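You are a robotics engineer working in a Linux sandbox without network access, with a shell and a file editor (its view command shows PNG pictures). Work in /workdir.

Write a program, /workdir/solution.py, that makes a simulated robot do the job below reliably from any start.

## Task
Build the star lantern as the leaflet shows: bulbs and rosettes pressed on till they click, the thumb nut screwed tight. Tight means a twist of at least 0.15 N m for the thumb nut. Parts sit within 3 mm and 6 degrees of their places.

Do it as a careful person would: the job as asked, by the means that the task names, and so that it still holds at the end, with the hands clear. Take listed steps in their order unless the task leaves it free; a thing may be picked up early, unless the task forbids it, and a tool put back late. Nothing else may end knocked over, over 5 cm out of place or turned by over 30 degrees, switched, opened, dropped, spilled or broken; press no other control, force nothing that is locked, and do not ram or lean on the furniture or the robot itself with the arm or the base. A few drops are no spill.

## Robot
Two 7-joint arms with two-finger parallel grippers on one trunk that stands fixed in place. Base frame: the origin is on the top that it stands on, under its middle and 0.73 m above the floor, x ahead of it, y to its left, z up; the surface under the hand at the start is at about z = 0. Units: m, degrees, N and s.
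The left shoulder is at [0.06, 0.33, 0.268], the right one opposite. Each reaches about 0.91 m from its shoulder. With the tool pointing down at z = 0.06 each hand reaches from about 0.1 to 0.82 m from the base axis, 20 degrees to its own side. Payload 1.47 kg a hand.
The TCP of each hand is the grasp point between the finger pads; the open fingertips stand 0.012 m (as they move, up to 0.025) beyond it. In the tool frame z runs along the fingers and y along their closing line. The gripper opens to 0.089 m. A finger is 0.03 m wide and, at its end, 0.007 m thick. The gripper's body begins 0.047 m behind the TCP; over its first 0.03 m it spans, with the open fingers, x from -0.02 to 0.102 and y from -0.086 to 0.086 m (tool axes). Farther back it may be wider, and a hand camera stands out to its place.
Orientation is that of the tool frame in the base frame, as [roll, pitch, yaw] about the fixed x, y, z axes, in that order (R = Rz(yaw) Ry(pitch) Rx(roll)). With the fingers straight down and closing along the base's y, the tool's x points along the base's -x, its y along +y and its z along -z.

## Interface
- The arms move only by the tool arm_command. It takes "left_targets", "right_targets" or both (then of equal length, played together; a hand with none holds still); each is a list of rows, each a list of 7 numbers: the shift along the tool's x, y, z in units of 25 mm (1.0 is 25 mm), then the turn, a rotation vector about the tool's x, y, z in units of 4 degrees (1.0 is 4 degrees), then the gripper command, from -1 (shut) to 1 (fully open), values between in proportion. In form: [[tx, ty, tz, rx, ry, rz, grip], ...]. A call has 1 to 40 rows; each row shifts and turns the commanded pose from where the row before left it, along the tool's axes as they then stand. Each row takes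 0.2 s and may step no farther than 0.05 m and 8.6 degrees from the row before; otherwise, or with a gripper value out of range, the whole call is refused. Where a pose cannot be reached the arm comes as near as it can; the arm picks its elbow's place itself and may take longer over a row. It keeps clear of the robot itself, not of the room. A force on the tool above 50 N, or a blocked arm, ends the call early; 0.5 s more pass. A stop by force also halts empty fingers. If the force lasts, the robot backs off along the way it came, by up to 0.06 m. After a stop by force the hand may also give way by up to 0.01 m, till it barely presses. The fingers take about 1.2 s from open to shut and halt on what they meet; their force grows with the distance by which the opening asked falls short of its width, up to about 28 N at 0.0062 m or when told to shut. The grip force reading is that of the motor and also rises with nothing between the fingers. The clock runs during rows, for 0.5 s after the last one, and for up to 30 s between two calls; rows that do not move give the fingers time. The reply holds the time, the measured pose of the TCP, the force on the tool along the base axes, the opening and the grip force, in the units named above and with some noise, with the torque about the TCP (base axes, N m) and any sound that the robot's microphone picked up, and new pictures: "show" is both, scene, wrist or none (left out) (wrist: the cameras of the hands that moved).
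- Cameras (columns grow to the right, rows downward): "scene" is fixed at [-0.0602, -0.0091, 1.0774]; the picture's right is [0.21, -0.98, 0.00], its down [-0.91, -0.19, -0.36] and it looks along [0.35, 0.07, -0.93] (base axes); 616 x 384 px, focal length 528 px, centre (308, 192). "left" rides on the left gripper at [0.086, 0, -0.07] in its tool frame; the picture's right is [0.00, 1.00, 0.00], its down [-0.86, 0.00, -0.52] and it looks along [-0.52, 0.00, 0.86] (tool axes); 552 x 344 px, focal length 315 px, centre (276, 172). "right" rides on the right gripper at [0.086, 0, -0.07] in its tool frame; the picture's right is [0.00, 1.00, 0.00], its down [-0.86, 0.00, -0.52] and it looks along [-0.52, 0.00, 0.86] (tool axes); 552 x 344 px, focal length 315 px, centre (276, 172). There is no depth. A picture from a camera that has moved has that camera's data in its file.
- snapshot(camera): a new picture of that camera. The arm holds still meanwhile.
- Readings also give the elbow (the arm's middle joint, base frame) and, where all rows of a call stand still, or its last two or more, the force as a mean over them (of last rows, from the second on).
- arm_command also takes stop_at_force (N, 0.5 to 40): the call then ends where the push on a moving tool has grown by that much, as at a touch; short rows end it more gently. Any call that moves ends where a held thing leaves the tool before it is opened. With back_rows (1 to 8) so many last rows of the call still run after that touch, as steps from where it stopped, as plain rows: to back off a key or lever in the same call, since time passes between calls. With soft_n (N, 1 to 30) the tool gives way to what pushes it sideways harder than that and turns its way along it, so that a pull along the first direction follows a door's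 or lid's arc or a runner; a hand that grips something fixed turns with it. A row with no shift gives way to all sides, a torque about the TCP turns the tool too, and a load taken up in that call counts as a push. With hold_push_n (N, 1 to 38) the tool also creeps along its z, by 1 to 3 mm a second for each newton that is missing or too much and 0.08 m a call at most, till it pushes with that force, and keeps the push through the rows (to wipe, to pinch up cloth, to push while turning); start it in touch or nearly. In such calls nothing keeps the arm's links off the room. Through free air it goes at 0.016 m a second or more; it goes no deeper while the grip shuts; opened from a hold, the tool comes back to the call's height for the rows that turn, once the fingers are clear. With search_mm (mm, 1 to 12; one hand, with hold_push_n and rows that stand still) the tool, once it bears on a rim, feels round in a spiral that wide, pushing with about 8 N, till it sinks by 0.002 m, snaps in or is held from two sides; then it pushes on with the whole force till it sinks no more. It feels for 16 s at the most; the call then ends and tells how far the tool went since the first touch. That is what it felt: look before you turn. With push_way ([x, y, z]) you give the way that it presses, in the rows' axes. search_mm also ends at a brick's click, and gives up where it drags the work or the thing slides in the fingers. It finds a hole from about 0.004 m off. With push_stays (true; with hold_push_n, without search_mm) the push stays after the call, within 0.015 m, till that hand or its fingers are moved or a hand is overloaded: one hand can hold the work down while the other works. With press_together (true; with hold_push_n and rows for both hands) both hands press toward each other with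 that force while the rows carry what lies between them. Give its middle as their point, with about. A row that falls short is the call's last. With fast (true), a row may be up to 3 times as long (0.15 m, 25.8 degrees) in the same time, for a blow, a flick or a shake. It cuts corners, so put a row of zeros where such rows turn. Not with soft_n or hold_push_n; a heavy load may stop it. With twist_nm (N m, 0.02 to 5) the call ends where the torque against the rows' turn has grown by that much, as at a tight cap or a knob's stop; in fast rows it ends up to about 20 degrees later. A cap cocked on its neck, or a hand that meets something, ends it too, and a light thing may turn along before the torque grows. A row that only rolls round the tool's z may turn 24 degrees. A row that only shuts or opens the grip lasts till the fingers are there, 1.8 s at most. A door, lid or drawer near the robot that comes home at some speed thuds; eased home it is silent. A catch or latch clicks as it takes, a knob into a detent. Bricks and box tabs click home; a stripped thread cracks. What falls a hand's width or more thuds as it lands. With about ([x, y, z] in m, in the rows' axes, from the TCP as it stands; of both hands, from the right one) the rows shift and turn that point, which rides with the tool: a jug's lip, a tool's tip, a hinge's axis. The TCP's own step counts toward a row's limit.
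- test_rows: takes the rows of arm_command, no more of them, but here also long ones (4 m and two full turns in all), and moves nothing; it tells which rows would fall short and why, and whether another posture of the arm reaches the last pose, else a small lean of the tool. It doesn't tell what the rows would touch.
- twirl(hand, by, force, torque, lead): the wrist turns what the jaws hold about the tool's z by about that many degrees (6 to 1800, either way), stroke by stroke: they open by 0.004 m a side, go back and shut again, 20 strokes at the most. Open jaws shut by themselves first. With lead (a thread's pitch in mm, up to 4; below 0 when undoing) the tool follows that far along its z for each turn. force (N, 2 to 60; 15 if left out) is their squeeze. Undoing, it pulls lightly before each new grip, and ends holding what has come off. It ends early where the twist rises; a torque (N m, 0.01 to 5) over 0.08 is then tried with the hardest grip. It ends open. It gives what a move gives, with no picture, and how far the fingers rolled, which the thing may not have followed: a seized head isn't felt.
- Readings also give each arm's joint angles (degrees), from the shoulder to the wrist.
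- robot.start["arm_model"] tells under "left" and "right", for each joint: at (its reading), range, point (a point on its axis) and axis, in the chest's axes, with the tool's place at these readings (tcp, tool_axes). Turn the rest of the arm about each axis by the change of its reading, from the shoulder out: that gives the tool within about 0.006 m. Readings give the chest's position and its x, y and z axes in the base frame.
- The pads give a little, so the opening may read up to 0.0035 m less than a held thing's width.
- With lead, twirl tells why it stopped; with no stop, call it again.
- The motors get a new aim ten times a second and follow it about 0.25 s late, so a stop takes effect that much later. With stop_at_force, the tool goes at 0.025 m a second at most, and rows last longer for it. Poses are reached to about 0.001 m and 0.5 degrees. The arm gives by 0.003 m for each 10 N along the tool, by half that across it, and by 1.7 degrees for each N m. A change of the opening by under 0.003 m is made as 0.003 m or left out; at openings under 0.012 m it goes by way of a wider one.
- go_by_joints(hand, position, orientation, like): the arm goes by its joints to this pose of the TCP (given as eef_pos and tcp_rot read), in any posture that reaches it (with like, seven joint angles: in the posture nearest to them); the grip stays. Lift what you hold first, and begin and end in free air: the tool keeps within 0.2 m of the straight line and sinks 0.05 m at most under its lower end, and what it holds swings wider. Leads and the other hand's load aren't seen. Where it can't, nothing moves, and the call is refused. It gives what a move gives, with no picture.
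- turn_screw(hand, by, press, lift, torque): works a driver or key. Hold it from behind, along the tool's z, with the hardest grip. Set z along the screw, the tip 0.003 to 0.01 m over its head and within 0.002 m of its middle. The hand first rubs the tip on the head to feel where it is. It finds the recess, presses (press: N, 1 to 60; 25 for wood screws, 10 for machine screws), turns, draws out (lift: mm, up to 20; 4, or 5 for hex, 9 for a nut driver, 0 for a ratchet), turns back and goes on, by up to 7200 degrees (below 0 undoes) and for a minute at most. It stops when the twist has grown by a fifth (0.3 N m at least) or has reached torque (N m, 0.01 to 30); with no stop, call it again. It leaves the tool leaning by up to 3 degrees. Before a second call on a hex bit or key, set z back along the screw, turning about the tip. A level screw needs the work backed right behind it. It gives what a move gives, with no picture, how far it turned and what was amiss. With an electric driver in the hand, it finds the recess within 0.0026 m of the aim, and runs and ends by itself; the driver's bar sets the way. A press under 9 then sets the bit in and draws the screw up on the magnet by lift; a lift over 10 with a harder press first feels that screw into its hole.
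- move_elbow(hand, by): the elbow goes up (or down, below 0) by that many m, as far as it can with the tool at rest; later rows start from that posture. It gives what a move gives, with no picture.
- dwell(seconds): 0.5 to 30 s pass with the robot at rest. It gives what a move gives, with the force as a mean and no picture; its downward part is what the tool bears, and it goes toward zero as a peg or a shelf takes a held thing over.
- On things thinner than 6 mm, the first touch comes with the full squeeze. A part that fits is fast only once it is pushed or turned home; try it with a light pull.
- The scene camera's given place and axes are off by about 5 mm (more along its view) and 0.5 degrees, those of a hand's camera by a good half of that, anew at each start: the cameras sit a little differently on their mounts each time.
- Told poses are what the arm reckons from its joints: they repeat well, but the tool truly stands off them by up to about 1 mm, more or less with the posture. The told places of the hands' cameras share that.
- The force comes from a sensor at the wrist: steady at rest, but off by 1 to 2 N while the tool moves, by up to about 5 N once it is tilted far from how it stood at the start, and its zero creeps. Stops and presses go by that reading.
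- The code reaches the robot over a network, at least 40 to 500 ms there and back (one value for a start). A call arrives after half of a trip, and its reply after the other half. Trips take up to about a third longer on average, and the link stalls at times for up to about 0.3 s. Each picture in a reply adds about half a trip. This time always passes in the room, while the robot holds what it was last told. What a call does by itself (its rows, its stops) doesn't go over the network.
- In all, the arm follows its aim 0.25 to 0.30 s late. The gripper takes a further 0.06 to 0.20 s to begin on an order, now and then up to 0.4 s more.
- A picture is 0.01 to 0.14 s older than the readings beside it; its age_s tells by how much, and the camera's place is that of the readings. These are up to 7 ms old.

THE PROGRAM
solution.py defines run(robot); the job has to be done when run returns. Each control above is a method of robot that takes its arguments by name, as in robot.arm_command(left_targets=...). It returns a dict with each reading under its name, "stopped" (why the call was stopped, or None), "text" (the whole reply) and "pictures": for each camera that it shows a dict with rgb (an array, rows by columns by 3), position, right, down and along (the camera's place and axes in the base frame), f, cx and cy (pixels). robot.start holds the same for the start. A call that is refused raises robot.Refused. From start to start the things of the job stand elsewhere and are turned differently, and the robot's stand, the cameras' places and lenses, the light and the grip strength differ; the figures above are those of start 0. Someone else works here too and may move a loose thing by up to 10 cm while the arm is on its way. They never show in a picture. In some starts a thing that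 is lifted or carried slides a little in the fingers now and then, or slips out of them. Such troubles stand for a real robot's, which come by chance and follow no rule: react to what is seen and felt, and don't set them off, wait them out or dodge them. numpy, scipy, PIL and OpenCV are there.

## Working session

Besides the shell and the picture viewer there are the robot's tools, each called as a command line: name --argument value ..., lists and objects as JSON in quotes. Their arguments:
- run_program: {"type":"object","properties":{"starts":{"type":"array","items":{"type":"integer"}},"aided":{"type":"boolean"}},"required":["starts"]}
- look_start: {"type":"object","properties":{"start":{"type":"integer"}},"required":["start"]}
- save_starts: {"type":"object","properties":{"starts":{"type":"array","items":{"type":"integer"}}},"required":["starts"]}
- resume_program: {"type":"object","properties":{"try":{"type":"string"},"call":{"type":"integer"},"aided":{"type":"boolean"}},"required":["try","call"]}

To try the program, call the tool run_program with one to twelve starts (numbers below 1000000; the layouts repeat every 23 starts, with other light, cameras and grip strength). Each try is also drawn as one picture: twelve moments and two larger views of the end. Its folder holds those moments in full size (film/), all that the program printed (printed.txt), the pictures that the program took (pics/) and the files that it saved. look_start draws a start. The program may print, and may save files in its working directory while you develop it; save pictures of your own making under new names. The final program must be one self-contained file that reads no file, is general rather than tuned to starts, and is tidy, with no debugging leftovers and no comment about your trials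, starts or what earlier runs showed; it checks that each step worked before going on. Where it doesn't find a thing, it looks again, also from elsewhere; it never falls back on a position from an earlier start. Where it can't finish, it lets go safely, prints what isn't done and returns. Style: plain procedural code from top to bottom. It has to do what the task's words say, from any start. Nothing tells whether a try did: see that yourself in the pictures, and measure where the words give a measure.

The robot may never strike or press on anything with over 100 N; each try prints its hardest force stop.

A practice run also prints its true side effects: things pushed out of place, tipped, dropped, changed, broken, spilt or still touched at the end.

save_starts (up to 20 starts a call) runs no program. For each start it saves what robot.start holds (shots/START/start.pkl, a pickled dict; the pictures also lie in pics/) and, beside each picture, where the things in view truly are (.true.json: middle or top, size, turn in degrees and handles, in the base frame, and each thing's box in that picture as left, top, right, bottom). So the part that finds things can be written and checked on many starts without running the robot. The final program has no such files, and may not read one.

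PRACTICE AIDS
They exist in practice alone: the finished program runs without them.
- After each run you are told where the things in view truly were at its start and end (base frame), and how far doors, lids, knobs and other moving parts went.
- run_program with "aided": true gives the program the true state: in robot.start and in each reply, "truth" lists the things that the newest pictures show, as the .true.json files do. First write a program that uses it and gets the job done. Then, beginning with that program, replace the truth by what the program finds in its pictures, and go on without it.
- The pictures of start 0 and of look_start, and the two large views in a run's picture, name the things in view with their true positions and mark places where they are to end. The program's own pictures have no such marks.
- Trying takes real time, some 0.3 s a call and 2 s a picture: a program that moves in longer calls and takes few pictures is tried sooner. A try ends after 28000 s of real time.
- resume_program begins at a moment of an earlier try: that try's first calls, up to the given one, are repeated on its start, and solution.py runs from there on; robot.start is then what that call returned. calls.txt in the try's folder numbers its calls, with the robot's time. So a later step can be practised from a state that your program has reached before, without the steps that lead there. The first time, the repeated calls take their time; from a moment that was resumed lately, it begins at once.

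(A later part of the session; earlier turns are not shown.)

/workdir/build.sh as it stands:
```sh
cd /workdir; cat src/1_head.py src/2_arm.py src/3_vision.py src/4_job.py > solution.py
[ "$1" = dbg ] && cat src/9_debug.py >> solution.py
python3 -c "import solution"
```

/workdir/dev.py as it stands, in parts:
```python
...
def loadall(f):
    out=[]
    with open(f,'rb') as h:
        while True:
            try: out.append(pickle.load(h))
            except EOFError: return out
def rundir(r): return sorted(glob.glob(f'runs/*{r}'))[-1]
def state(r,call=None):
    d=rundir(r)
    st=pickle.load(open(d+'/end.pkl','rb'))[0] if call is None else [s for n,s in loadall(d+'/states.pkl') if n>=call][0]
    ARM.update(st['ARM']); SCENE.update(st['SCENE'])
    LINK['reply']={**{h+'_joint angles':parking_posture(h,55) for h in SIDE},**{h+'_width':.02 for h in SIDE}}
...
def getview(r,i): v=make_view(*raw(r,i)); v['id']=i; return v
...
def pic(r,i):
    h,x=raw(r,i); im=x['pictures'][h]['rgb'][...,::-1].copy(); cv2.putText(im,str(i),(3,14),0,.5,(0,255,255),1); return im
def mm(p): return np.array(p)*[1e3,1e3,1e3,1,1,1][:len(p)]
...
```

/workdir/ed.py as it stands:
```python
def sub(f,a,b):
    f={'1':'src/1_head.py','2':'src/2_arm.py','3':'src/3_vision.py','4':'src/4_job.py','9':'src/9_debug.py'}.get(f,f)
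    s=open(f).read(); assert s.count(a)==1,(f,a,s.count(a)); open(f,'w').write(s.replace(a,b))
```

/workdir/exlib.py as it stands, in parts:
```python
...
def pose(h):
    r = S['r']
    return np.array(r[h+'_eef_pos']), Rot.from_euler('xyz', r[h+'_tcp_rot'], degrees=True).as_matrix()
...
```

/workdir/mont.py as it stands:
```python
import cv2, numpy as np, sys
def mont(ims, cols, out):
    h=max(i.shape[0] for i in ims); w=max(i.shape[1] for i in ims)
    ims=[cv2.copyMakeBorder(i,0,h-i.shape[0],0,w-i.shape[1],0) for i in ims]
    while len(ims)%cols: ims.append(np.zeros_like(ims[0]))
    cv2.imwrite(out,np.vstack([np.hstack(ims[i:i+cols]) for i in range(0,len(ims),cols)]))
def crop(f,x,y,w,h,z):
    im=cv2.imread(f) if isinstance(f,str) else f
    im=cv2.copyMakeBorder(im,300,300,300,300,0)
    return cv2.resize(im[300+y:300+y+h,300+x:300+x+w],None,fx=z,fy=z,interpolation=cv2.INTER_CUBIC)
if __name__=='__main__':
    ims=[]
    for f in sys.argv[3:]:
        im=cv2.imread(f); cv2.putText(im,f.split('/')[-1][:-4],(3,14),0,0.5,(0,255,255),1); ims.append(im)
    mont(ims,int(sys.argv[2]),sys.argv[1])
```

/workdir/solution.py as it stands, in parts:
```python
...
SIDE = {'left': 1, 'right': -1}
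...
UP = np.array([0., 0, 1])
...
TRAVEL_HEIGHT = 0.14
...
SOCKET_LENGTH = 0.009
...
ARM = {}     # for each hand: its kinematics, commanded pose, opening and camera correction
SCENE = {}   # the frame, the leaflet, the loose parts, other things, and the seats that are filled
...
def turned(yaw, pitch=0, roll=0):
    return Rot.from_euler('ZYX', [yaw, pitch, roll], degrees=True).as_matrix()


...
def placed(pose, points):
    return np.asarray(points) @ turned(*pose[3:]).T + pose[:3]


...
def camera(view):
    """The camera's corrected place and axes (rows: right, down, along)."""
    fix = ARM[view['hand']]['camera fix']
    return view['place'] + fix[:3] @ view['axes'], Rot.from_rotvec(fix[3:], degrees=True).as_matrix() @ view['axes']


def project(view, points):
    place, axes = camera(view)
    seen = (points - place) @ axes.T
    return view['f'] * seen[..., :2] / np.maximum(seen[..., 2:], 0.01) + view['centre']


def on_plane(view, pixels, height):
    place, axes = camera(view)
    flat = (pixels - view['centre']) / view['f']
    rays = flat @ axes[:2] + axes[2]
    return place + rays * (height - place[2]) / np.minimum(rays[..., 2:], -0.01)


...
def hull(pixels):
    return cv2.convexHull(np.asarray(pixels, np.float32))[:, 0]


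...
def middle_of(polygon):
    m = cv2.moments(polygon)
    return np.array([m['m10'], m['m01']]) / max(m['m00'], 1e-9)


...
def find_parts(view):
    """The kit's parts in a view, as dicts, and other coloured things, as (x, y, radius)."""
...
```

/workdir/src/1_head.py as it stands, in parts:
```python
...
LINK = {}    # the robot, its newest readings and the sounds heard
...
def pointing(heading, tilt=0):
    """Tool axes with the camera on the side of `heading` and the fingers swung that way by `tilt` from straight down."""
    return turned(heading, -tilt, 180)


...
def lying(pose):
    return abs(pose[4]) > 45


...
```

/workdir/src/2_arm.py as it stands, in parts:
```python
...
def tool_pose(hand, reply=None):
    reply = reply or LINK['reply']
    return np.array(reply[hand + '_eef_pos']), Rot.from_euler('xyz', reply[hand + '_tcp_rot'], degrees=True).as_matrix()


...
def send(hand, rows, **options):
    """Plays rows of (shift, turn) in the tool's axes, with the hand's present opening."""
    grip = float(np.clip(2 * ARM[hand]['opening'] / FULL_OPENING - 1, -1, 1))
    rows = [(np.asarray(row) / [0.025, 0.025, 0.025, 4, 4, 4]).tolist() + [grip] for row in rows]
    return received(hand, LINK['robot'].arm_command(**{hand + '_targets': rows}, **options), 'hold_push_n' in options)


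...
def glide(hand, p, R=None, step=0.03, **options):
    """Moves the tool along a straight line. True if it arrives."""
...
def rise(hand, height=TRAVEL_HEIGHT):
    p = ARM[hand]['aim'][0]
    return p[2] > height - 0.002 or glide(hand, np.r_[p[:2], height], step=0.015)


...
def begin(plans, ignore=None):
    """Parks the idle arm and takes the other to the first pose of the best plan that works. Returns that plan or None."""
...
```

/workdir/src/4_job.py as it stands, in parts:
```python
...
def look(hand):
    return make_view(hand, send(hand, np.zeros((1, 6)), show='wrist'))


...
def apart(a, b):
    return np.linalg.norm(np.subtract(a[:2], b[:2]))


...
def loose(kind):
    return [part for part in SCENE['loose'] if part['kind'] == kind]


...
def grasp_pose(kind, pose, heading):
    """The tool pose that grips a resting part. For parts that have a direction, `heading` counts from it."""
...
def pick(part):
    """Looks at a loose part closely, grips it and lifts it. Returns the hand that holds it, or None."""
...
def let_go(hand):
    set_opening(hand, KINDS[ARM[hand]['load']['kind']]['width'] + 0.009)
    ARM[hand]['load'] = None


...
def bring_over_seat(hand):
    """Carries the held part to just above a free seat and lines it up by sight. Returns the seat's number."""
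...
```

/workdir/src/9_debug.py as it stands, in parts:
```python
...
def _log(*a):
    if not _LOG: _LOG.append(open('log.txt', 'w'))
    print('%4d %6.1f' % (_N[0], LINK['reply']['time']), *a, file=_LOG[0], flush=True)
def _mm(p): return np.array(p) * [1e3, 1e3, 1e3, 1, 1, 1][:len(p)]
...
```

```bash
cd /workdir && ls runs/006_start0; grep -v 'loose' runs/006_start0/log.txt | cut -c1-220 | awk 'NR>150' | head -230
```

```text
calls.txt
end.pkl
film
film.png
log.txt
pics
printed.txt
solution.py
states.pkl
views0.pkl
views1.pkl
  85  120.7    ranked 360 -> 285 [('l', 1.24)]
  86  120.7     . go_by l [425.4 122.3 251.5] F [0.0, 0.1, -0.2] w 14.0 [ 18  -8   2 122  21  71 -54]  
  87  123.7     . go_by l [ 297.  -147.   140.1] F [-0.5, 0.1, 0.2] w 14.0 [  41   16    5  126   81   56 -136]  
  89  126.1     . arm_c l [ 297.6 -147.3   34.1] F [-0.5, 0.1, 0.3] w 14.0   
  90  128.2     . arm_c l [ 297.6 -147.3   29.1] F [-0.6, 0.2, 0.6] w 14.0  {'stop_at_force': 2} stopped in row 10 (left hand): touch
  91  130.9     . arm_c l [ 297.6 -147.3   29.1] F [-0.5, 0.1, 0.3] w 22.8   
  92  132.2     . arm_c l [ 296.6 -146.4  139.7] F [-0.7, 0.1, 0.0] w 22.8   
  92  134.5   end stand_up None
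  92  134.5 PICK bulb [ 293.5 -153.9    0.     0.     0.     0. ]
  92  134.5    ranked 96 -> 270 [('l', 0.14)]
  93  134.5     . arm_c l [ 296.9 -146.6  139.7] F [-0.5, 0.0, 0.0] w 26.0   
  94  136.1     . go_by l [ 337.1 -179.1  139.7] F [-0.2, 0.3, -0.3] w 26.0 [  59   26    3   98   -2   57 -147]  
  96  138.6     . arm_c l [ 336.7 -179.   139.8] F [-0.1, 0.1, -0.3] w 26.0  {'show': 'wrist'} 
  96  139.6    view 26 left
  96  139.6   picked None FAILED
  96  139.6 PICK bulb [ 293.5 -153.9    0.     0.     0.     0. ]
  96  139.6    ranked 96 -> 270 [('l', 0.01)]
  97  139.6     . go_by l [ 336.7 -179.1  139.8] F [-0.1, 0.1, -0.3] w 26.0 [  59   26    3   98   -2   57 -147]  
  99  140.8     . arm_c l [ 336.7 -179.1  139.8] F [-0.1, 0.1, -0.3] w 26.0  {'show': 'wrist'} 
  99  141.8    view 27 left
  99  141.8   picked None FAILED
  99  141.8 PICK bulb [117.8 192.1   7.   36.   90.    0. ]
  99  141.8    ranked 4 -> 0 []
  99  141.8   picked None FAILED
  99  141.8 PICK bulb [214.8 448.    7.  252.   90.    0. ]
  99  141.8    ranked 4 -> 0 []
  99  141.8   picked None FAILED
  99  141.8 PICK bulb [ 293.5 -153.9    0.     0.     0.     0. ]
  99  141.8    ranked 96 -> 270 [('l', 0.01)]
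 100  141.8     . go_by l [ 336.7 -179.1  139.8] F [-0.1, 0.1, -0.3] w 26.0 [  59   26    3   98   -2   57 -147]  
 102  143.2     . arm_c l [ 336.7 -179.1  139.8] F [-0.2, 0.1, -0.3] w 26.0  {'show': 'wrist'} 
 102  144.2    view 28 left
 102  144.2   picked None FAILED
 102  144.2 PICK bulb [210.1 217.4   7.   72.   90.    0. ]
 102  144.2    ranked 4 -> 0 []
 102  144.2   picked None FAILED
 102  144.2 PICK bulb [382.4 323.    7.  324.   90.    0. ]
 102  144.2    ranked 4 -> 6 [('l', 0.9)]
 103  144.2     . go_by l [357.4 341.3 140. ] F [0.1, -0.2, -0.2] w 26.0 [  0 -24  -1 155  -3  52 -35]  
 105  147.5     . arm_c l [357.7 340.9 140. ] F [0.1, -0.1, -0.2] w 26.0  {'show': 'wrist'} 
 105  148.5    view 29 left
 105  148.5    fit bulb [29] [383.  321.4   7.  337.1  90.    0. ] moved [ 1.2 -0.5 -0.   1.1  0.   0. ] share 0.94
 106  148.5     . arm_c l [402.1 313.3  51.6] F [-0.4, 0.4, -0.3] w 26.0   
 107  150.1     . arm_c l [401.6 313.5  51.7] F [-0.1, 0.1, -0.1] w 26.0  {'show': 'wrist'} 
 107  151.0    view 30 left
 107  151.0    fit bulb [29, 30] [383.1 321.8   6.9 336.7  90.    0. ] moved [ 0.1  0.3 -0.1 -0.4  0.   0. ] share 0.78
 108  151.0     . arm_c l [401.3 314.2  26.7] F [0.0, 0.2, -0.2] w 26.0  {'stop_at_force': 5} 
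 109  153.2     . arm_c l [401.3 314.2  26.8] F [-0.1, 0.2, -0.1] w 14.0   
 110  154.7     . arm_c l [401.3 314.2  26.8] F [0.0, 0.2, -0.1] w 14.0  {'show': 'wrist'} 
 110  155.6    view 31 left
 110  155.6    fit bulb [31] [382.6 322.1   6.9 337.2  90.    0. ] moved [-0.6  0.   0.   0.5  0.   0. ] share 0.60
 111  155.6     . arm_c l [400.7 313.7 139.6] F [-0.1, 0.2, -0.6] w 14.0   
 111  157.9   picked left [-18.9   0.2  21.3]
 111  157.9 STAND_UP left
 111  157.9    ranked 360 -> 239 [('l', 1.12)]
 112  157.9     . go_by l [245.2 -70.8 139.9] F [-0.1, -0.2, -0.3] w 14.0 [  41   33    4   98   36   97 -147]  
 114  162.2     . arm_c l [245.  -70.   35.2] F [-0.4, -0.4, -0.3] w 14.0   
 115  164.5     . arm_c l [245.4 -69.3  29.9] F [-0.4, -0.2, 0.3] w 14.0  {'stop_at_force': 2} stopped in row 11 (left hand): touch
 116  167.2     . arm_c l [245.4 -69.3  29.9] F [-0.4, -0.3, -0.1] w 22.8   
 117  168.5     . arm_c l [244.9 -69.6 139.8] F [-0.4, -0.3, -0.5] w 22.8   
 117  170.8   end stand_up None
 117  170.8 PICK star point [405.9 -73.    0.    6.    0.    0. ]
 117  170.8    ranked 8 -> 24 [('l', 0.08)]
 118  170.8     . arm_c l [244.8 -69.7 139.7] F [-0.4, -0.5, -0.4] w 20.0   
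 119  172.2     . go_by l [356.4  -3.4 258.5] F [-0.5, -0.1, -0.3] w 20.0 [  42    4    1  106    9   82 -137]  
 120  173.8     . go_by l [455.7 -67.9 139.9] F [-0.2, 0.0, -0.2] w 20.0 [  44   22    2  102    0   56 -129]  
 122  175.2     . arm_c l [455.7 -67.8 140. ] F [-0.1, 0.1, -0.3] w 20.0  {'show': 'wrist'} 
 122  176.2    view 32 left
 122  176.2   picked None FAILED
 122  176.2 PICK star point [ 166.9 -148.4    0.   252.     0.     0. ]
 122  176.2    ranked 8 -> 5 [('l', 0.37)]
 123  176.2     . go_by r [ 309.8 -419.7  409.2] F [0.1, -0.1, -0.2] w 14.4 [-20 -38   0 120   0  98   0]  
 124  178.0     . go_by l [ 181.9 -100.7  139.8] F [0.0, 0.1, -0.4] w 20.0 (array([ 66,   2,   8, 130,   0,  48, -33]), 'LIKE', array([ 74.,   3.,   0., 129.,   0.,  48., -34.]))  
 126  180.7     . arm_c l [ 182.1 -100.9  139.9] F [0.1, -0.1, -0.3] w 20.0  {'show': 'wrist'} 
 126  181.7    view 33 left
 126  181.7    fit star point [33] [ 173.8 -136.1    0.    68.3    0.     0. ] moved [ 1.3  3.   0.  -3.7  0.   0. ] share 0.10
 127  181.7     . arm_c l [ 173.9 -136.3   79.2] F [-0.1, 0.2, -0.2] w 20.0   
 128  189.7     . arm_c l [ 173.7 -136.    79.2] F [-0.1, 0.0, -0.3] w 20.0  {'show': 'wrist'} 
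 128  190.6    view 34 left
 128  190.6    fit star point [33, 34] [ 175.1 -134.5    0.    67.2    0.     0. ] moved [ 1.3  1.6 -0.  -1.1  0.   0. ] share 0.06
 129  190.6     . arm_c l [ 174.2 -136.1  140.6] F [0.1, 0.1, -0.4] w 20.0   
 129  192.3   picked None FAILED
 129  192.3 PICK star point [132.9 -25.9   0.  270.    0.    0. ]
 129  192.3    ranked 8 -> 24 [('l', 0.27)]
 130  192.3     . go_by r [ 212.4 -547.6  409.1] F [0.5, -0.5, 0.0] w 14.4 [-55 -38   0 120   0  98   0]  
 131  194.0     . go_by l [132.7  23.9 139.7] F [0.0, 0.0, -0.3] w 20.0 [ 76 -23   1 155   1  48 -14]  
 133  197.9     . arm_c l [132.7  23.7 139.8] F [-0.1, -0.1, -0.2] w 20.0  {'show': 'wrist'} 
 133  199.0    view 35 left
 133  199.0    fit star point [35] [133.1 -12.2   0.1  88.2   0.    0. ] moved [ 0.1  3.   0.1 -1.8  0.   0. ] share 0.10
 134  199.0     . arm_c l [133.5 -11.9  78.6] F [0.1, -0.2, -0.1] w 20.0   
 135  206.9     . arm_c l [133.5 -11.9  78.8] F [-0.1, 0.0, -0.4] w 20.0  {'show': 'wrist'} 
 135  207.8    view 36 left
 135  207.8    fit star point [35, 36] [135.7  -4.7   0.2  75.7   0.    0. ] moved [  2.6   7.5   0.1 -12.5   0.    0. ] share 0.18
 136  207.8     . arm_c l [133.5 -11.6 140.9] F [0.0, -0.1, -0.5] w 20.0   
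 136  209.6   picked None FAILED
 136  209.6 PICK star point [ 280.  -358.3    0.   192.     0.     0. ]
 136  209.6    ranked 8 -> 0 []
 136  209.6   picked None FAILED
 136  209.6 PICK star point [ 373.2 -225.1    0.     0.     0.     0. ]
 136  209.6    ranked 8 -> 24 [('l', 1.31)]
 137  209.6     . go_by l [ 323.3 -225.1  140. ] F [-0.4, 0.0, -0.2] w 20.0 [64 33  1 87 -1 61 65]  
 139  212.5     . arm_c l [ 323.3 -225.1  139.9] F [-0.4, 0.1, -0.4] w 20.0  {'show': 'wrist'} 
 139  213.5    view 37 left
 139  213.5   picked None FAILED
 139  213.5 PICK star point [405.9 -73.    0.    6.    0.    0. ]
 139  213.5    ranked 8 -> 24 [('l', 0.06)]
 140  213.5     . go_by l [355.9 -79.  139.4] F [-0.1, -0.1, -0.4] w 20.0 [ 56  12  -2 117   1  51  59]  
 142  215.9     . arm_c l [356.1 -78.1 140. ] F [0.0, -0.3, -0.4] w 20.0  {'show': 'wrist'} 
 142  217.7    view 38 left
 142  217.7    fit star point [38] [391.1 -74.8  -0.1 189.    0.    0. ] moved [-3.3 -0.7 -0.1  3.   0.   0. ] share 0.16
 143  217.7     . arm_c l [391.5 -74.4  79.1] F [-0.1, -0.1, -0.7] w 20.0   
 144  225.7     . arm_c l [391.5 -74.2  78.6] F [0.0, 0.1, -0.6] w 20.0  {'show': 'wrist'} 
 144  226.6    view 39 left
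 144  226.6    fit star point [38, 39] [390.3 -74.6  -0.1 189.9   0.    0. ] moved [-0.8  0.3  0.   0.8  0.   0. ] share 0.10
 145  226.6     . arm_c l [391.5 -74.3 140.9] F [-0.1, 0.0, -0.6] w 20.0   
 145  228.4   picked None FAILED
 145  228.4 PICK star point [ 172.4 -139.1    0.    72.     0.     0. ]
 145  228.4    ranked 8 -> 7 [('l', 0.14)]
 146  228.4     . go_by l [187.4 -91.5 139.7] F [0.0, 0.1, -0.5] w 20.0 (array([ 63,   1,  10, 131,   0,  48, -34]), 'LIKE', array([ 73.,   1.,   0., 131.,   0.,  48., -35.]))  
 148  230.9     . arm_c l [187.7 -91.3 140.1] F [0.0, 0.1, -0.3] w 20.0  {'show': 'wrist'} 
 148  231.9    view 40 left
 148  231.9   picked None FAILED
 148  231.9 PICK star point [133.3 -25.8   0.  270.    0.    0. ]
 148  231.9    ranked 8 -> 24 [('l', 0.05)]
 149  231.9     . go_by l [133.4  24.4 140.2] F [0.0, 0.1, -0.4] w 20.0 [ 74 -24   2 155   1  48 -14]  
 151  233.4     . arm_c l [133.5  24.2 140.2] F [0.0, -0.1, -0.5] w 20.0  {'show': 'wrist'} 
 151  234.4    view 41 left
 151  234.4    fit star point [41] [132.2 -11.3   0.   88.9   0.    0. ] moved [-0.5  3.8  0.  -1.1  0.   0. ] share 0.11
 152  234.4     . arm_c l [131.7 -11.5  79.1] F [-0.2, 0.1, -0.5] w 20.0   
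 153  242.4     . arm_c l [131.7 -11.4  79.1] F [-0.2, 0.0, -0.4] w 20.0  {'show': 'wrist'} 
 153  243.3    view 42 left
 153  243.3    fit star point [41, 42] [136.4  -4.2   0.4  73.    0.    0. ] moved [  4.2   7.1   0.4 -15.9   0.    0. ] share 0.30
 154  243.3     . arm_c l [131.3 -11.5 140.5] F [-0.2, 0.1, -0.7] w 20.0   
 154  245.1   picked None FAILED
 154  245.1 PICK star point [ 281.  -361.3    0.   192.     0.     0. ]
 154  245.1    ranked 8 -> 0 []
 154  245.1   picked None FAILED
 154  245.1 PICK star point [ 373.2 -225.1    0.     0.     0.     0. ]
 154  245.1    ranked 8 -> 24 [('l', 0.16)]
 155  245.1     . go_by l [ 323.8 -225.2  140. ] F [-0.2, 0.1, -0.3] w 20.0 [64 33  1 86 -1 61 65]  
 157  247.9     . arm_c l [ 323.4 -225.   140.3] F [-0.2, 0.0, -0.5] w 20.0  {'show': 'wrist'} 
 157  248.9    view 43 left
 157  248.9   picked None FAILED
 157  248.9 PICK star point [394.4 -74.2  -0.  186.    0.    0. ]
 157  248.9    ranked 8 -> 24 [('l', 0.06)]
 158  248.9     . go_by l [344.4 -79.2 140. ] F [-0.3, -0.1, -0.7] w 20.0 [ 57  11  -2 118   0  50  61]  
 160  250.6     . arm_c l [344.6 -79.3 139.9] F [-0.1, -0.1, -0.5] w 20.0  {'show': 'wrist'} 
 160  251.7    view 44 left
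 160  251.7   picked None FAILED
 160  251.7 PICK star point [ 172.4 -139.1    0.    72.     0.     0. ]
 160  251.7    ranked 8 -> 7 [('l', 0.17)]
 161  251.7     . go_by l [187.6 -91.6 139.9] F [0.3, 0.0, -0.5] w 20.0 (array([ 59,   1,  15, 131,  -1,  48, -34]), 'LIKE', array([ 73.,   1.,   0., 131.,   0.,  48., -35.]))  
 163  254.6     . arm_c l [188.1 -91.5 139.8] F [-0.1, 0.0, -0.6] w 20.0  {'show': 'wrist'} 
 163  255.6    view 45 left
 163  255.6   picked None FAILED
 163  255.6 PICK star point [133.3 -25.8   0.  270.    0.    0. ]
 163  255.6    ranked 8 -> 24 [('l', 0.05)]
 164  255.6     . go_by l [132.8  24.7 139.5] F [-0.2, -0.1, -0.4] w 20.0 [ 75 -24   2 156   1  48 -14]  
 166  257.3     . arm_c l [132.9  24.4 139.6] F [-0.2, 0.1, -0.4] w 20.0  {'show': 'wrist'} 
 166  258.3    view 46 left
 166  258.3    fit star point [46] [132.3 -10.8  -0.   90.4   0.    0. ] moved [-0.5  4.  -0.   0.4  0.   0. ] share 0.13
 167  258.3     . arm_c l [132.1 -11.9  79.2] F [-0.3, 0.1, -0.2] w 20.0   
 168  266.3     . arm_c l [132.  -11.7  79.1] F [-0.1, 0.1, -0.3] w 20.0  {'show': 'wrist'} 
 168  267.2    view 47 left
 168  267.2    fit star point [46, 47] [132.4  -7.2  -0.1  83.1   0.    0. ] moved [ 0.1  3.6 -0.1 -7.3  0.   0. ] share 0.12
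 169  267.2     . arm_c l [132.4 -10.9 141.2] F [-0.1, 0.0, -0.6] w 20.0   
 169  269.0   picked None FAILED
 169  269.0 PICK star point [ 281.  -361.1    0.   192.     0.     0. ]
 169  269.0    ranked 8 -> 0 []
 169  269.0   picked None FAILED
 169  269.0 PICK star point [ 373.2 -225.1    0.     0.     0.     0. ]
 169  269.0    ranked 8 -> 24 [('l', 0.14)]
 170  269.0     . go_by l [ 423.4 -225.1  139.8] F [-0.6, 0.3, -0.5] w 20.0 [  55   44    2   68   -2   68 -122]  
 172  271.6     . arm_c l [ 423.5 -225.1  140. ] F [-0.2, 0.1, -0.4] w 20.0  {'show': 'wrist'} 
 172  272.6    view 48 left
 172  272.6   picked None FAILED
 172  272.6 PICK rosette [438.  266.4  -0.    0.    0.    0. ]
 172  272.6    ranked 96 -> 24 [('l', 1.48)]
 173  272.6     . arm_c l [ 423.5 -225.1  140. ] F [-0.2, 0.1, -0.3] w 46.8   
 174  274.4     . go_by l [471.5  77.  286.7] F [-0.2, 0.0, -0.5] w 46.8 [  34    1   -2  106    0   73 -140]  
 175  276.9     . go_by l [486.2 278.4 139.9] F [-0.3, 0.0, -0.4] w 46.8 (array([  21,   -1,  -14,  133,    0,   48, -158]), 'LIKE', array([   7.,   -1.,    0.,  133.,    0.,   47., -158.]))  
 177  278.3     . arm_c l [486.1 279.4 139.7] F [-0.2, 0.0, -0.4] w 46.8  {'show': 'wrist'} 
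 177  280.1    view 49 left
 177  280.1    fit rosette [49] [438.3 267.8   0.8  -2.    0.    0. ] moved [-0.1 -0.2  0.8 -2.   0.   0. ] share 0.58
 178  280.1     . arm_c l [438.4 268.7  52.8] F [-0.3, -0.1, -0.4] w 46.8   
 179  281.6     . arm_c l [438.6 268.8  53.3] F [-0.1, -0.1, -0.3] w 46.8  {'show': 'wrist'} 
 179  282.5    view 50 left
 179  282.5    fit rosette [49, 50] [437.7 267.9   1.2  -0.7   0.    0. ] moved [-0.7  0.1  0.4  1.4  0.   0. ] share 0.58
 180  282.5     . arm_c l [437.7 268.8  28.2] F [-0.1, 0.1, -0.3] w 46.8  {'stop_at_force': 5} 
 181  284.7     . arm_c l [437.7 268.9  28.3] F [-0.1, 0.3, 0.1] w 36.4   
 182  286.2     . arm_c l [437.7 268.9  28.3] F [-0.1, 0.3, 0.1] w 36.4  {'show': 'wrist'} 
 182  287.1    view 51 left
 182  287.1    fit rosette [51] [437.1 268.8   1.2  -0.5   0.    0. ] moved [-0.4 -0.   0.   0.2  0.   0. ] share 0.72
 183  287.1     . arm_c l [437.9 268.4 140.2] F [-0.2, -0.1, -0.5] w 36.4   
 183  289.4   picked left [ 0.6  0.1 27.1]
 183  289.4 PUT_ON left
 183  289.4    ranked 150 -> 426 [('l', 0.02)]
 184  289.4     . go_by l [407.3 154.4 139.8] F [0.1, 0.3, -0.4] w 36.4 [  28   -8   -2  141    0   47 -141]  
 186  290.8     . arm_c l [407.2 154.7 139.7] F [-0.1, 0.2, -0.5] w 36.4  {'show': 'wrist'} 
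 186  291.8    view 52 left
 186  291.8    fit frame [52] [341.5  96.2   0.5   5.8   0.    0. ] moved [0.2 0.1 0.2 0.1 0.  0. ] share 1.00
 187  291.8     . arm_c l [407.7 155.5  46.8] F [-0.3, -0.3, -0.2] w 36.4   
 188  294.1     . arm_c l [407.9 155.4  47.3] F [-0.3, -0.1, -0.4] w 36.4  {'show': 'wrist'} 
 188  295.2    view 53 left
 188  295.2    fit frame [53] [341.2  96.4   0.6   5.9   0.    0. ] moved [-0.3  0.2  0.1  0.1  0.   0. ] share 0.86
 188  295.2    fit rosette [53] [407.4 155.2  20.2  -3.   -0.1  -0.1] moved [ 0.1 -0.1  0.   0.   0.   0. ] share 0.66
 189  295.2     . arm_c l [407.7 156.2  44.1] F [-0.2, 0.0, -0.4] w 36.4   
 190  296.2     . arm_c l [407.5 155.4  44.1] F [-0.1, 0.0, -0.4] w 36.4   
 191  297.0     . arm_c l [407.6 155.4  41.9] F [-0.4, 0.0, -0.4] w 36.4  {'stop_at_force': 4} stopped in row 5 (left hand): touch
 192  298.8     . arm_c l [410.9 156.   36.9] F [-6.6, 8.2, 29.0] w 36.0  {'hold_push_n': 30} 
 193  302.5     . arm_c l [410.6 155.9  36.9] F [-0.2, -0.1, -0.3] w 44.8   
 194  304.3     . arm_c l [408.4 155.8 126.9] F [-0.2, 0.0, -0.3] w 44.8   
 195  306.3     . arm_c l [407.9 155.8 126.6] F [-0.3, 0.1, -0.5] w 44.8  {'show': 'wrist'} 
 195  307.2    view 54 left
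 195  307.2    fit frame [54] [341.4  96.3   0.4   5.9   0.    0. ] moved [ 0.2 -0.1 -0.1 -0.   0.   0. ] share 0.93
 195  307.2    fit rosette [54] [406.4 155.    9.1  41.6   0.    0. ] moved [-0.6  0.   2.6 -0.3  0.   0. ] share 0.60
 195  307.2   end put_on None
 195  307.2 PICK rosette [380.5 469.8  -0.    0.    0.    0. ]
 195  307.2    ranked 96 -> 120 [('l', 0.16)]
 196  307.2     . arm_c l [407.9 155.8 126.5] F [-0.4, 0.0, -0.4] w 48.0   
 197  309.0     . go_by l [406.3 512.3 140.3] F [-0.1, 0.1, -0.4] w 48.0 [ -25   -8   -3  141   -1   47 -147]  
 199  311.6     . arm_c l [405.4 513.5 140. ] F [-0.2, 0.0, -0.3] w 48.0  {'show': 'wrist'} 
 199  313.4    view 55 left
 199  313.4    fit rosette [55] [380.7 469.7   0.7  -2.2   0.    0. ] moved [ 0.1 -0.2  0.7 -2.2  0.   0. ] share 0.57
 200  313.4     . arm_c l [380.5 470.3  52.7] F [-0.3, 0.0, -0.5] w 48.0   
 201  315.2     . arm_c l [380.4 470.2  52.9] F [-0.2, 0.2, -0.3] w 48.0  {'show': 'wrist'} 
 201  316.1    view 56 left
 201  316.1    fit rosette [55, 56] [380.3 469.1   1.   -2.    0.    0. ] moved [-0.3 -0.6  0.4  0.3  0.   0. ] share 0.58
 202  316.1     . arm_c l [379.7 470.2  28.1] F [0.1, 0.1, -0.5] w 48.0  {'stop_at_force': 5} 
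 203  318.3     . arm_c l [380.  470.4  28.4] F [-0.2, 0.1, 0.1] w 36.8   
```

```bash
cd /workdir && grep -v 'loose' runs/006_start0/log.txt | cut -c1-200 | awk 'NR>380' | grep -E 'stop_at_force.: 4|hold_push|picked|fit rosette' | head -40; cat > t11.py <<'E'
from dev import *
state('006_start0')
mont([pic('006_start0',i) for i in (26,32,33,35,36,38,53,54,49)],3,'v/a.png')
E
python3 t11.py
```

```text
 204  320.6    fit rosette [57] [379.3 469.4   1.   -2.9   0.    0. ] moved [-0.2 -0.2  0.  -0.9  0.   0. ] share 0.74
 205  323.1   picked left [ 1.2  0.1 27.4]
 210  329.5    fit rosette [59] [418.1  52.4  19.9 -15.4   0.   -0.1] moved [ 0.1  0.2  0.  -0.5  0.   0. ] share 0.63
 214  332.2     . arm_c l [418.4  53.2  35.6] F [-0.2, 0.0, 0.3] w 36.8  {'stop_at_force': 4} stopped in row 13 (left hand): touch
 215  335.5     . arm_c l [418.4  53.   34.4] F [-11.9, 9.2, 30.0] w 36.8  {'hold_push_n': 30} heard: snap
 218  344.4    fit rosette [60] [417.3  52.5   7.9 329.9   0.    0. ] moved [-0.3 -0.4  2.1 -0.1  0.   0. ] share 0.77
 223  351.5    fit rosette [61] [514.7 468.4   0.7   2.1   0.    0. ] moved [-0.1 -0.2  0.7  2.1  0.   0. ] share 0.57
 225  354.1    fit rosette [61, 62] [514.2 468.1   1.2   4.3   0.    0. ] moved [-0.5 -0.3  0.5  2.2  0.   0. ] share 0.63
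 228  358.4    fit rosette [63] [514.3 467.7   1.2   4.5   0.    0. ] moved [-0.3 -0.2  0.   0.2  0.   0. ] share 0.75
 229  360.8   picked left [ 1.3  0.2 27.8]
 235  368.3    fit rosette [65] [323.4  10.5  19.   -7.1   0.   -0.2] moved [-0.1  0.2  0.   0.3  0.   0. ] share 0.58
 240  372.0     . arm_c l [323.7  11.3  42. ] F [-0.1, 0.1, -0.1] w 36.4  {'stop_at_force': 4} stopped in row 5 (left hand): touch
 241  373.7     . arm_c l [324.2  10.5  37.9] F [-8.7, 9.3, 30.5] w 36.4  {'hold_push_n': 30} 
 244  382.4    fit rosette [66] [322.4  10.5   8.9 258.4   0.    0. ] moved [-0.5 -0.6  3.2  0.5  0.   0. ] share 0.70
 244  382.4   picked None FAILED
 249  392.1    fit rosette [67] [ 87.4 129.9   0.5   0.7   0.    0. ] moved [0.2 0.2 0.5 0.7 0.  0. ] share 0.58
 251  394.7    fit rosette [67, 68] [ 87.6 130.6   0.8   0.3   0.    0. ] moved [ 0.2  0.7  0.3 -0.3  0.   0. ] share 0.59
 254  399.2    fit rosette [69] [ 88.4 131.    0.8   0.7   0.    0. ] moved [-0.   0.4  0.   0.3  0.   0. ] share 0.52
 255  401.7   picked right [-0.5 -0.  28.2]
```

View /workdir/v/a.png

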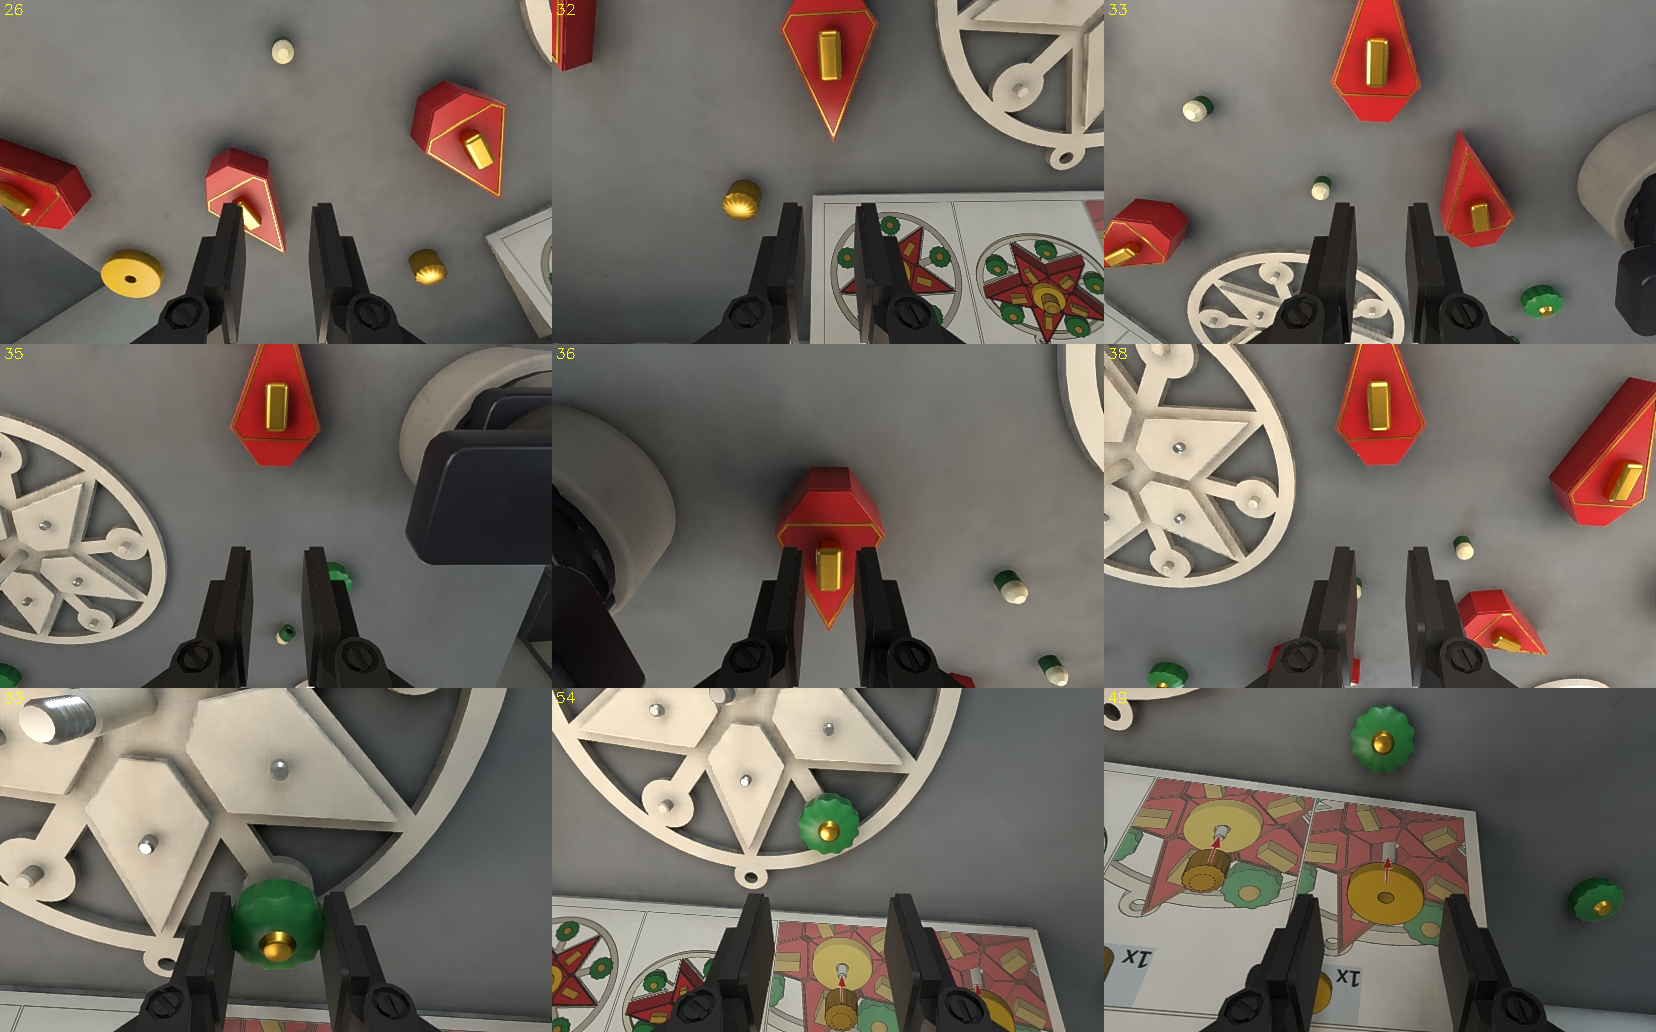

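```bash
cd /workdir && nproc && cat stats.py | head -30; python3 - <<'E'
import json,glob,collections
for s in (0,3,10):
    names=collections.Counter()
    for f in glob.glob(f'shots/{s}/pics/*.true.json'):
        d=json.load(open(f))
        L=d if isinstance(d,list) else d.get('things',d)
        print(s,f[-18:],[t['name'][:9] for t in L])
print(L[0])
E
```

```text
2
import json,pickle,numpy as np
for s in range(40):
    T={}
    for c in ('scene','left','right'):
        for t in json.load(open(f'shots/{s}/pics/000_{c}.true.json'))['things']:
            T[(t['name'],tuple(t['centre']))]=t
    st=pickle.load(open(f'shots/{s}/start.pkl','rb'))
    print('==',s,'L',st['left_eef_pos'],st['left_tcp_rot'],'R',st['right_eef_pos'],st['right_tcp_rot'],'cam',st['pictures']['scene']['position'],st['pictures']['scene']['f'],st['pictures']['left']['f'], st['chest position'])
    if s<24:
      for n in sorted(set(k[0] for k in T)):
        print('   ',n,' '.join(f"({t['centre'][0]:.3f},{t['centre'][1]:.3f},y{t['yaw']:.0f}"+(f",t{t['tilt']}" if t['tilt'] else '')+')' for k,t in T.items() if k[0]==n), [t['size'] for k,t in T.items() if k[0]==n][0] if s<2 else '')
0 00_scene.true.json ['lantern f', 'star poin', 'star poin', 'star poin', 'star poin', 'star poin', 'centre di', 'rosette', 'plug-in b', 'rosette', 'plug-in b', 'rosette', 'plug-in b', 'rosette', 'plug-in b', 'rosette']
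0 00_right.true.json ['lantern f', 'star poin', 'star poin', 'star poin', 'star poin', 'star poin', 'centre di', 'rosette', 'plug-in b', 'rosette', 'plug-in b', 'rosette', 'plug-in b', 'rosette', 'plug-in b', 'rosette']
0 000_left.true.json ['lantern f', 'star poin', 'star poin', 'star poin', 'star poin', 'star poin', 'centre di', 'rosette', 'plug-in b', 'rosette', 'plug-in b', 'rosette', 'plug-in b', 'rosette', 'plug-in b', 'rosette']
3 00_scene.true.json ['lantern f', 'star poin', 'star poin', 'star poin', 'star poin', 'star poin', 'centre di', 'plug-in b', 'rosette', 'plug-in b', 'rosette', 'plug-in b', 'rosette', 'rosette', 'plug-in b', 'rosette']
3 00_right.true.json ['lantern f', 'star poin', 'star poin', 'star poin', 'star poin', 'star poin', 'centre di', 'plug-in b', 'rosette', 'plug-in b', 'rosette', 'plug-in b', 'rosette', 'rosette', 'plug-in b', 'rosette']
3 000_left.true.json ['lantern f', 'star poin', 'star poin', 'star poin', 'star poin', 'star poin', 'centre di', 'plug-in b', 'rosette', 'plug-in b', 'rosette', 'plug-in b', 'rosette', 'rosette', 'plug-in b', 'rosette']
10 00_scene.true.json ['lantern f', 'star poin', 'star poin', 'star poin', 'star poin', 'star poin', 'centre di', 'plug-in b', 'rosette', 'plug-in b', 'rosette', 'plug-in b', 'plug-in b', 'rosette', 'plug-in b', 'rosette']
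10 00_right.true.json ['lantern f', 'star poin', 'star poin', 'star poin', 'star poin', 'star poin', 'centre di', 'plug-in b', 'rosette', 'plug-in b', 'rosette', 'plug-in b', 'plug-in b', 'rosette', 'plug-in b', 'rosette']
10 000_left.true.json ['lantern f', 'star poin', 'star poin', 'star poin', 'star poin', 'star poin', 'centre di', 'plug-in b', 'rosette', 'plug-in b', 'rosette', 'plug-in b', 'plug-in b', 'rosette', 'plug-in b', 'rosette']
{'name': 'lantern frame', 'centre': [0.367, 0.02, 0.029], 'size': [0.23, 0.248, 0.057], 'yaw': -91.0, 'tilt': 0, 'foot_top_z': [0.0, 0.058], 'box': [0, 0, 69, 154]}
```

```bash
cd /workdir && cat > resume.py <<'E'
# usage: python3 resume.py RUN CALL [extra.py]  -> builds solution.py that continues from the saved state
import sys,pickle,base64,zlib,glob,os
from dev import loadall,rundir
n,s=[(n,s) for n,s in loadall(rundir(sys.argv[1])+'/states.pkl') if n>=int(sys.argv[2])][0]
os.system('bash build.sh dbg')
b=base64.b64encode(zlib.compress(pickle.dumps(s))).decode()
open('solution.py','a').write(f'''
import base64 as _b64
_S=_pk.loads(_zl.decompress(_b64.b64decode("{b}")))
_N[0]={n}
def get_bearings():
    for h in SIDE: ARM[h].update(_S['ARM'][h])
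    SCENE.update(_S['SCENE'])
    if 'experiment' in globals():
        experiment(); raise KeyError('experiment over')
'''+(open(sys.argv[3]).read() if len(sys.argv)>3 else ''))
print('resume',rundir(sys.argv[1]),'at call',n)
E
sed -n '112,120p' runs/006_start0/calls.txt | cut -c1-150
python3 - <<'E'
from ed import sub
sub('3','''        body = body[body[:, 2] <= SOCKET_LENGTH]
    centre, area''','''        body = body[body[:, 2] <= SOCKET_LENGTH]
    centre, area''')
sub('3','''        pose[:3] += spot - on_plane(view, middle_of(hull(project(view, placed(pose, body)))), middle[2])
        drawn = hull(project(view, placed(pose, body)))
        if not 0.25 < area / max(cv2.contourArea(drawn), 1) < 2.5:
            break
''','''        shown = body
        if kind == 'bulb':  # the glass hides the far side of the socket
            sight = (camera(view)[0] - pose[:3]) @ turned(*pose[3:])
            shown = body[(body[:, :2] @ sight[:2] >= 0) | ((body[:, 2] == 0) & (sight[2] < 0))]
        pose[:3] += spot - on_plane(view, middle_of(hull(project(view, placed(pose, shown)))), middle[2])
        drawn = hull(project(view, placed(pose, shown)))
        if not 0.2 < area / max(cv2.contourArea(drawn), 1) < 4:
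            break
''')
sub('4','''            for back, cost in ((0.05, 0), (0, 0.5)):
                above = np.r_[(p - back * R[:, 0])[:2], TRAVEL_HEIGHT]
                plans.append(dict(hand=hand, opening=spec['width'] + 0.011, cost=cost, heading=heading,
                                  poses=[(above, R), (p + 0.03 * UP, R), (p, R)]))
''','''            plans.append(dict(hand=hand, opening=spec['width'] + 0.011, cost=0, heading=heading,
                              poses=[(np.r_[p[:2], TRAVEL_HEIGHT], R), (p + 0.03 * UP, R), (p, R)]))
''')
E
cat > t11.py <<'E'
from dev import *
state('006_start0')
for i in (26,33,34,35,36,37,38,39,40):
    v=getview('006_start0',i)
    P,O=find_parts(v)
    print(i,mm(v['place']),[(p['kind'][:3],np.round(mm(p['pose'])[[0,1,4]]).astype(int).tolist(),round(float(p['score']),2)) for p in P if p['kind']=='bulb'])
E
python3 t11.py
```

```text
112 162.2 s go_by_joints
113 162.4 s test_rows
114 164.5 s arm_command
115 167.2 s arm_command
116 168.5 s arm_command
117 170.8 s arm_command
118 172.2 s arm_command
119 173.8 s go_by_joints
120 175.2 s go_by_joints
26 [ 261.6 -135.8  210.8] []
33 [ 155.3 -182.9  211.2] [('bul', [241, -68, 0], 0.74), ('bul', [294, -152, 0], 0.71)]
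34 [206.2 -56.3 150.8] [('bul', [295, -151, 0], 0.79)]
35 [132.9 -62.6 210.8] [('bul', [120, 190, 90], 0.84)]
36 [136.8  74.9 149.9] [('bul', [242, -66, 0], 0.79)]
37 [ 409.8 -225.5  211.1] [('bul', [244, -68, 0], 0.78), ('bul', [297, -153, 0], 0.72)]
38 [442.2 -68.9 210.7] [('bul', [297, -151, 0], 0.73)]
39 [306.2 -88.  150.1] []
40 [ 160.9 -173.6  211.1] [('bul', [241, -68, 0], 0.71), ('bul', [294, -152, 0], 0.74)]
```

```bash
cd /workdir && cat > ex4.py <<'E'
def _defl(hand,tag=''):
    (a,A),(p,R)=ARM[hand]['aim'],tool_pose(hand)
    r=LINK['reply']
    _log('DEFL',tag,hand,(_mm(p-a)).round(2).tolist(),Rot.from_matrix(R@A.T).as_rotvec(degrees=True).round(2).tolist(),r[hand+'_contact_force'],r[hand+'_moment'],r[hand+'_joint angles'],r[hand+'_tcp_rot'])
def experiment():
    for kind,xy in (('bulb',(.294,-.152)),('star point',(.394,-.074)),('centre disc',None),('thumb nut',None),('rosette',(.38,.47))):
        part=min(loose(kind),key=lambda p:apart(p['pose'],xy or (0,0)))
        _log('SHAPE',kind,_mm(part['pose']))
        for heading in range(0,360,60):
            p,R=grasp_pose(kind,part['pose'],heading)
            plan=begin([dict(hand='left',opening=0.075,cost=0,poses=[(np.r_[p[:2],TRAVEL_HEIGHT],R),(p+0.025*UP,R)])],part)
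            if plan:
                glide('left',p+0.025*UP,R); look('left'); rise('left')
    for variant in (dict(search_mm=3),dict(soft_n=2)):
        part=[p for p in loose('bulb') if not lying(p['pose'])][0]
        hand=pick(part)
        if hand:
            number=bring_over_seat(hand); _defl(hand)
            glide(hand, ARM[hand]['aim'][0] - 0.011 * UP, step=0.001, stop_at_force=3); _defl(hand)
            for _ in range(2):
                send(hand, np.zeros((10, 6)), hold_push_n=35, **variant); _defl(hand)
                if 'snap' in LINK['reply']['text']: break
            look(hand); let_go(hand); rise(hand); SCENE['filled'].append(('bulb',number)); look(hand)
    for hand,xy,heading in (('left',(.294,-.152),150),('left',(.242,-.066),90),('right',(.242,-.066),60),('right',(.294,-.152),0)):
        R=pointing(heading); p=np.r_[xy,0.025]
        if begin([dict(hand=hand,opening=0.014,cost=0,poses=[(np.r_[p[:2],TRAVEL_HEIGHT],R),(p+0.002*UP,R)])]):
            glide(hand,p+0.004*UP,R); _defl(hand)
            for d in ((0,0,-.003),(0,0,-.006),(.001,0,-.006),(-.001,0,-.006),(0,.001,-.006),(0,-.001,-.006)):
                glide(hand,p+d,R,step=0.001); _defl(hand,'T')
            rise(hand)
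E
python3 resume.py 006_start0 117 ex4.py
```

```text
resume runs/006_start0 at call 117
```

resume_program --try "006_start0" --call 117

```text
start 0: the program ran to its end; ended at 305 s after 90 calls; force stops 0; side effects: none; picture: runs/007_start0/film.png
truly, at the start (base frame, m): lantern frame middle [0.35, 0.098, 0.029], turned -84.0 degrees; star point middle [0.383, -0.225, 0.019], turned 2.0 degrees; star point middle [0.132, -0.033, 0.019], turned -92.0 degrees; star point middle [0.273, -0.361, 0.019], turned -167.0 degrees; star point middle [0.412, -0.071, 0.019], turned 8.0 degrees; star point middle [0.166, -0.156, 0.019], turned -110.0 degrees; centre disc middle [0.398, -0.372, 0.006], turned 48.0 degrees; rosette middle [0.234, 0.292, 0.009], turned -133.0 degrees; plug-in bulb middle [0.216, 0.229, 0.007], turned 48.0 degrees; rosette middle [0.514, 0.468, 0.009], turned -152.0 degrees; plug-in bulb middle [0.126, 0.199, 0.007], turned 57.0 degrees; rosette middle [0.38, 0.469, 0.009], turned -144.0 degrees; plug-in bulb middle [0.429, 0.358, 0.007], turned 37.0 degrees; rosette middle [0.088, 0.13, 0.009], turned -43.0 degrees; plug-in bulb middle [0.39, 0.319, 0.007], turned -23.0 degrees; rosette middle [0.438, 0.268, 0.009], turned -88.0 degrees
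truly, at the end (base frame, m): lantern frame middle [0.35, 0.098, 0.029], turned -84.0 degrees; star point middle [0.383, -0.225, 0.019], turned 2.0 degrees; star point middle [0.132, -0.033, 0.019], turned -92.0 degrees; star point middle [0.273, -0.361, 0.019], turned -167.0 degrees; star point middle [0.412, -0.071, 0.019], turned 8.0 degrees; star point middle [0.166, -0.156, 0.019], turned -110.0 degrees; centre disc middle [0.398, -0.372, 0.006], turned 48.0 degrees; rosette middle [0.234, 0.292, 0.009], turned -133.0 degrees; plug-in bulb middle [0.216, 0.229, 0.007], turned 48.0 degrees; plug-in bulb middle [0.126, 0.199, 0.007], turned 57.0 degrees; plug-in bulb middle [0.367, -0.157, 0.009], turned 64.0 degrees; rosette middle [0.088, 0.13, 0.009], turned -43.0 degrees; plug-in bulb middle [0.242, -0.066, 0.009], turned 5.0 degrees; rosette middle [0.438, 0.268, 0.009], turned -88.0 degrees; lantern leaflet middle [0.587, 0.145, 0.133], turned -83.0 degrees
Traceback (most recent call last):
  File "solution.py", line 1015, in run
    try: _run(_Spy(robot))
         ~~~~^^^^^^^^^^^^^
  File "solution.py", line 941, in run
    get_bearings()
    ~~~~~~~~~~~~^^
  File "solution.py", line 1027, in get_bearings
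    experiment(); raise KeyError('experiment over')
                  ^^^^^^^^^^^^^^^^^^^^^^^^^^^^^^^^^
KeyError: 'experiment over'

filled 0 cpu 3
```

```bash
cd /workdir && grep -E 'SHAPE|view|PICK|picked' runs/007_start0/log.txt | cut -c13-80 | tr '\n' ';' | sed 's/  */ /g'; echo; grep -E 'DEFL' runs/007_start0/log.txt | cut -c13-220
```

```text
SHAPE bulb [ 293.5 -153.9 0. 0. 0. 0. ]; view 1 left; view 2 left; view 3 left; view 4 left; view 5 left;SHAPE star point [405.9 -73. 0. 6. 0. 0. ]; view 6 left; view 7 left; view 8 left; view 9 left; view 10 left;SHAPE centre disc [ 396.7 -370.6 0. 0. 0. 0. ];SHAPE thumb nut [ 522.8 -128.9 0. 0. 0. 0. ]; view 11 left;SHAPE rosette [380.5 469.8 -0. 0. 0. 0. ]; view 12 left; view 13 left; view 14 left; view 15 left;PICK bulb [ 293.5 -153.9 0. 0. 0. 0. ]; view 16 left; picked None FAILED;PICK bulb [ 293.5 -153.9 0. 0. 0. 0. ]; view 17 left; picked None FAILED;
```

```bash
cd /workdir && cat > t11.py <<'E'
from dev import *
state('006_start0',117)
r='007_start0'
ims=[]
for i in (1,2,3,6,7,8,9,11,12,13):
    ims.append(crop(pic(r,i),176,100,200,200,1.7))
mont(ims,5,'v/a.png')
E
python3 t11.py
```

```text
(no output)
```

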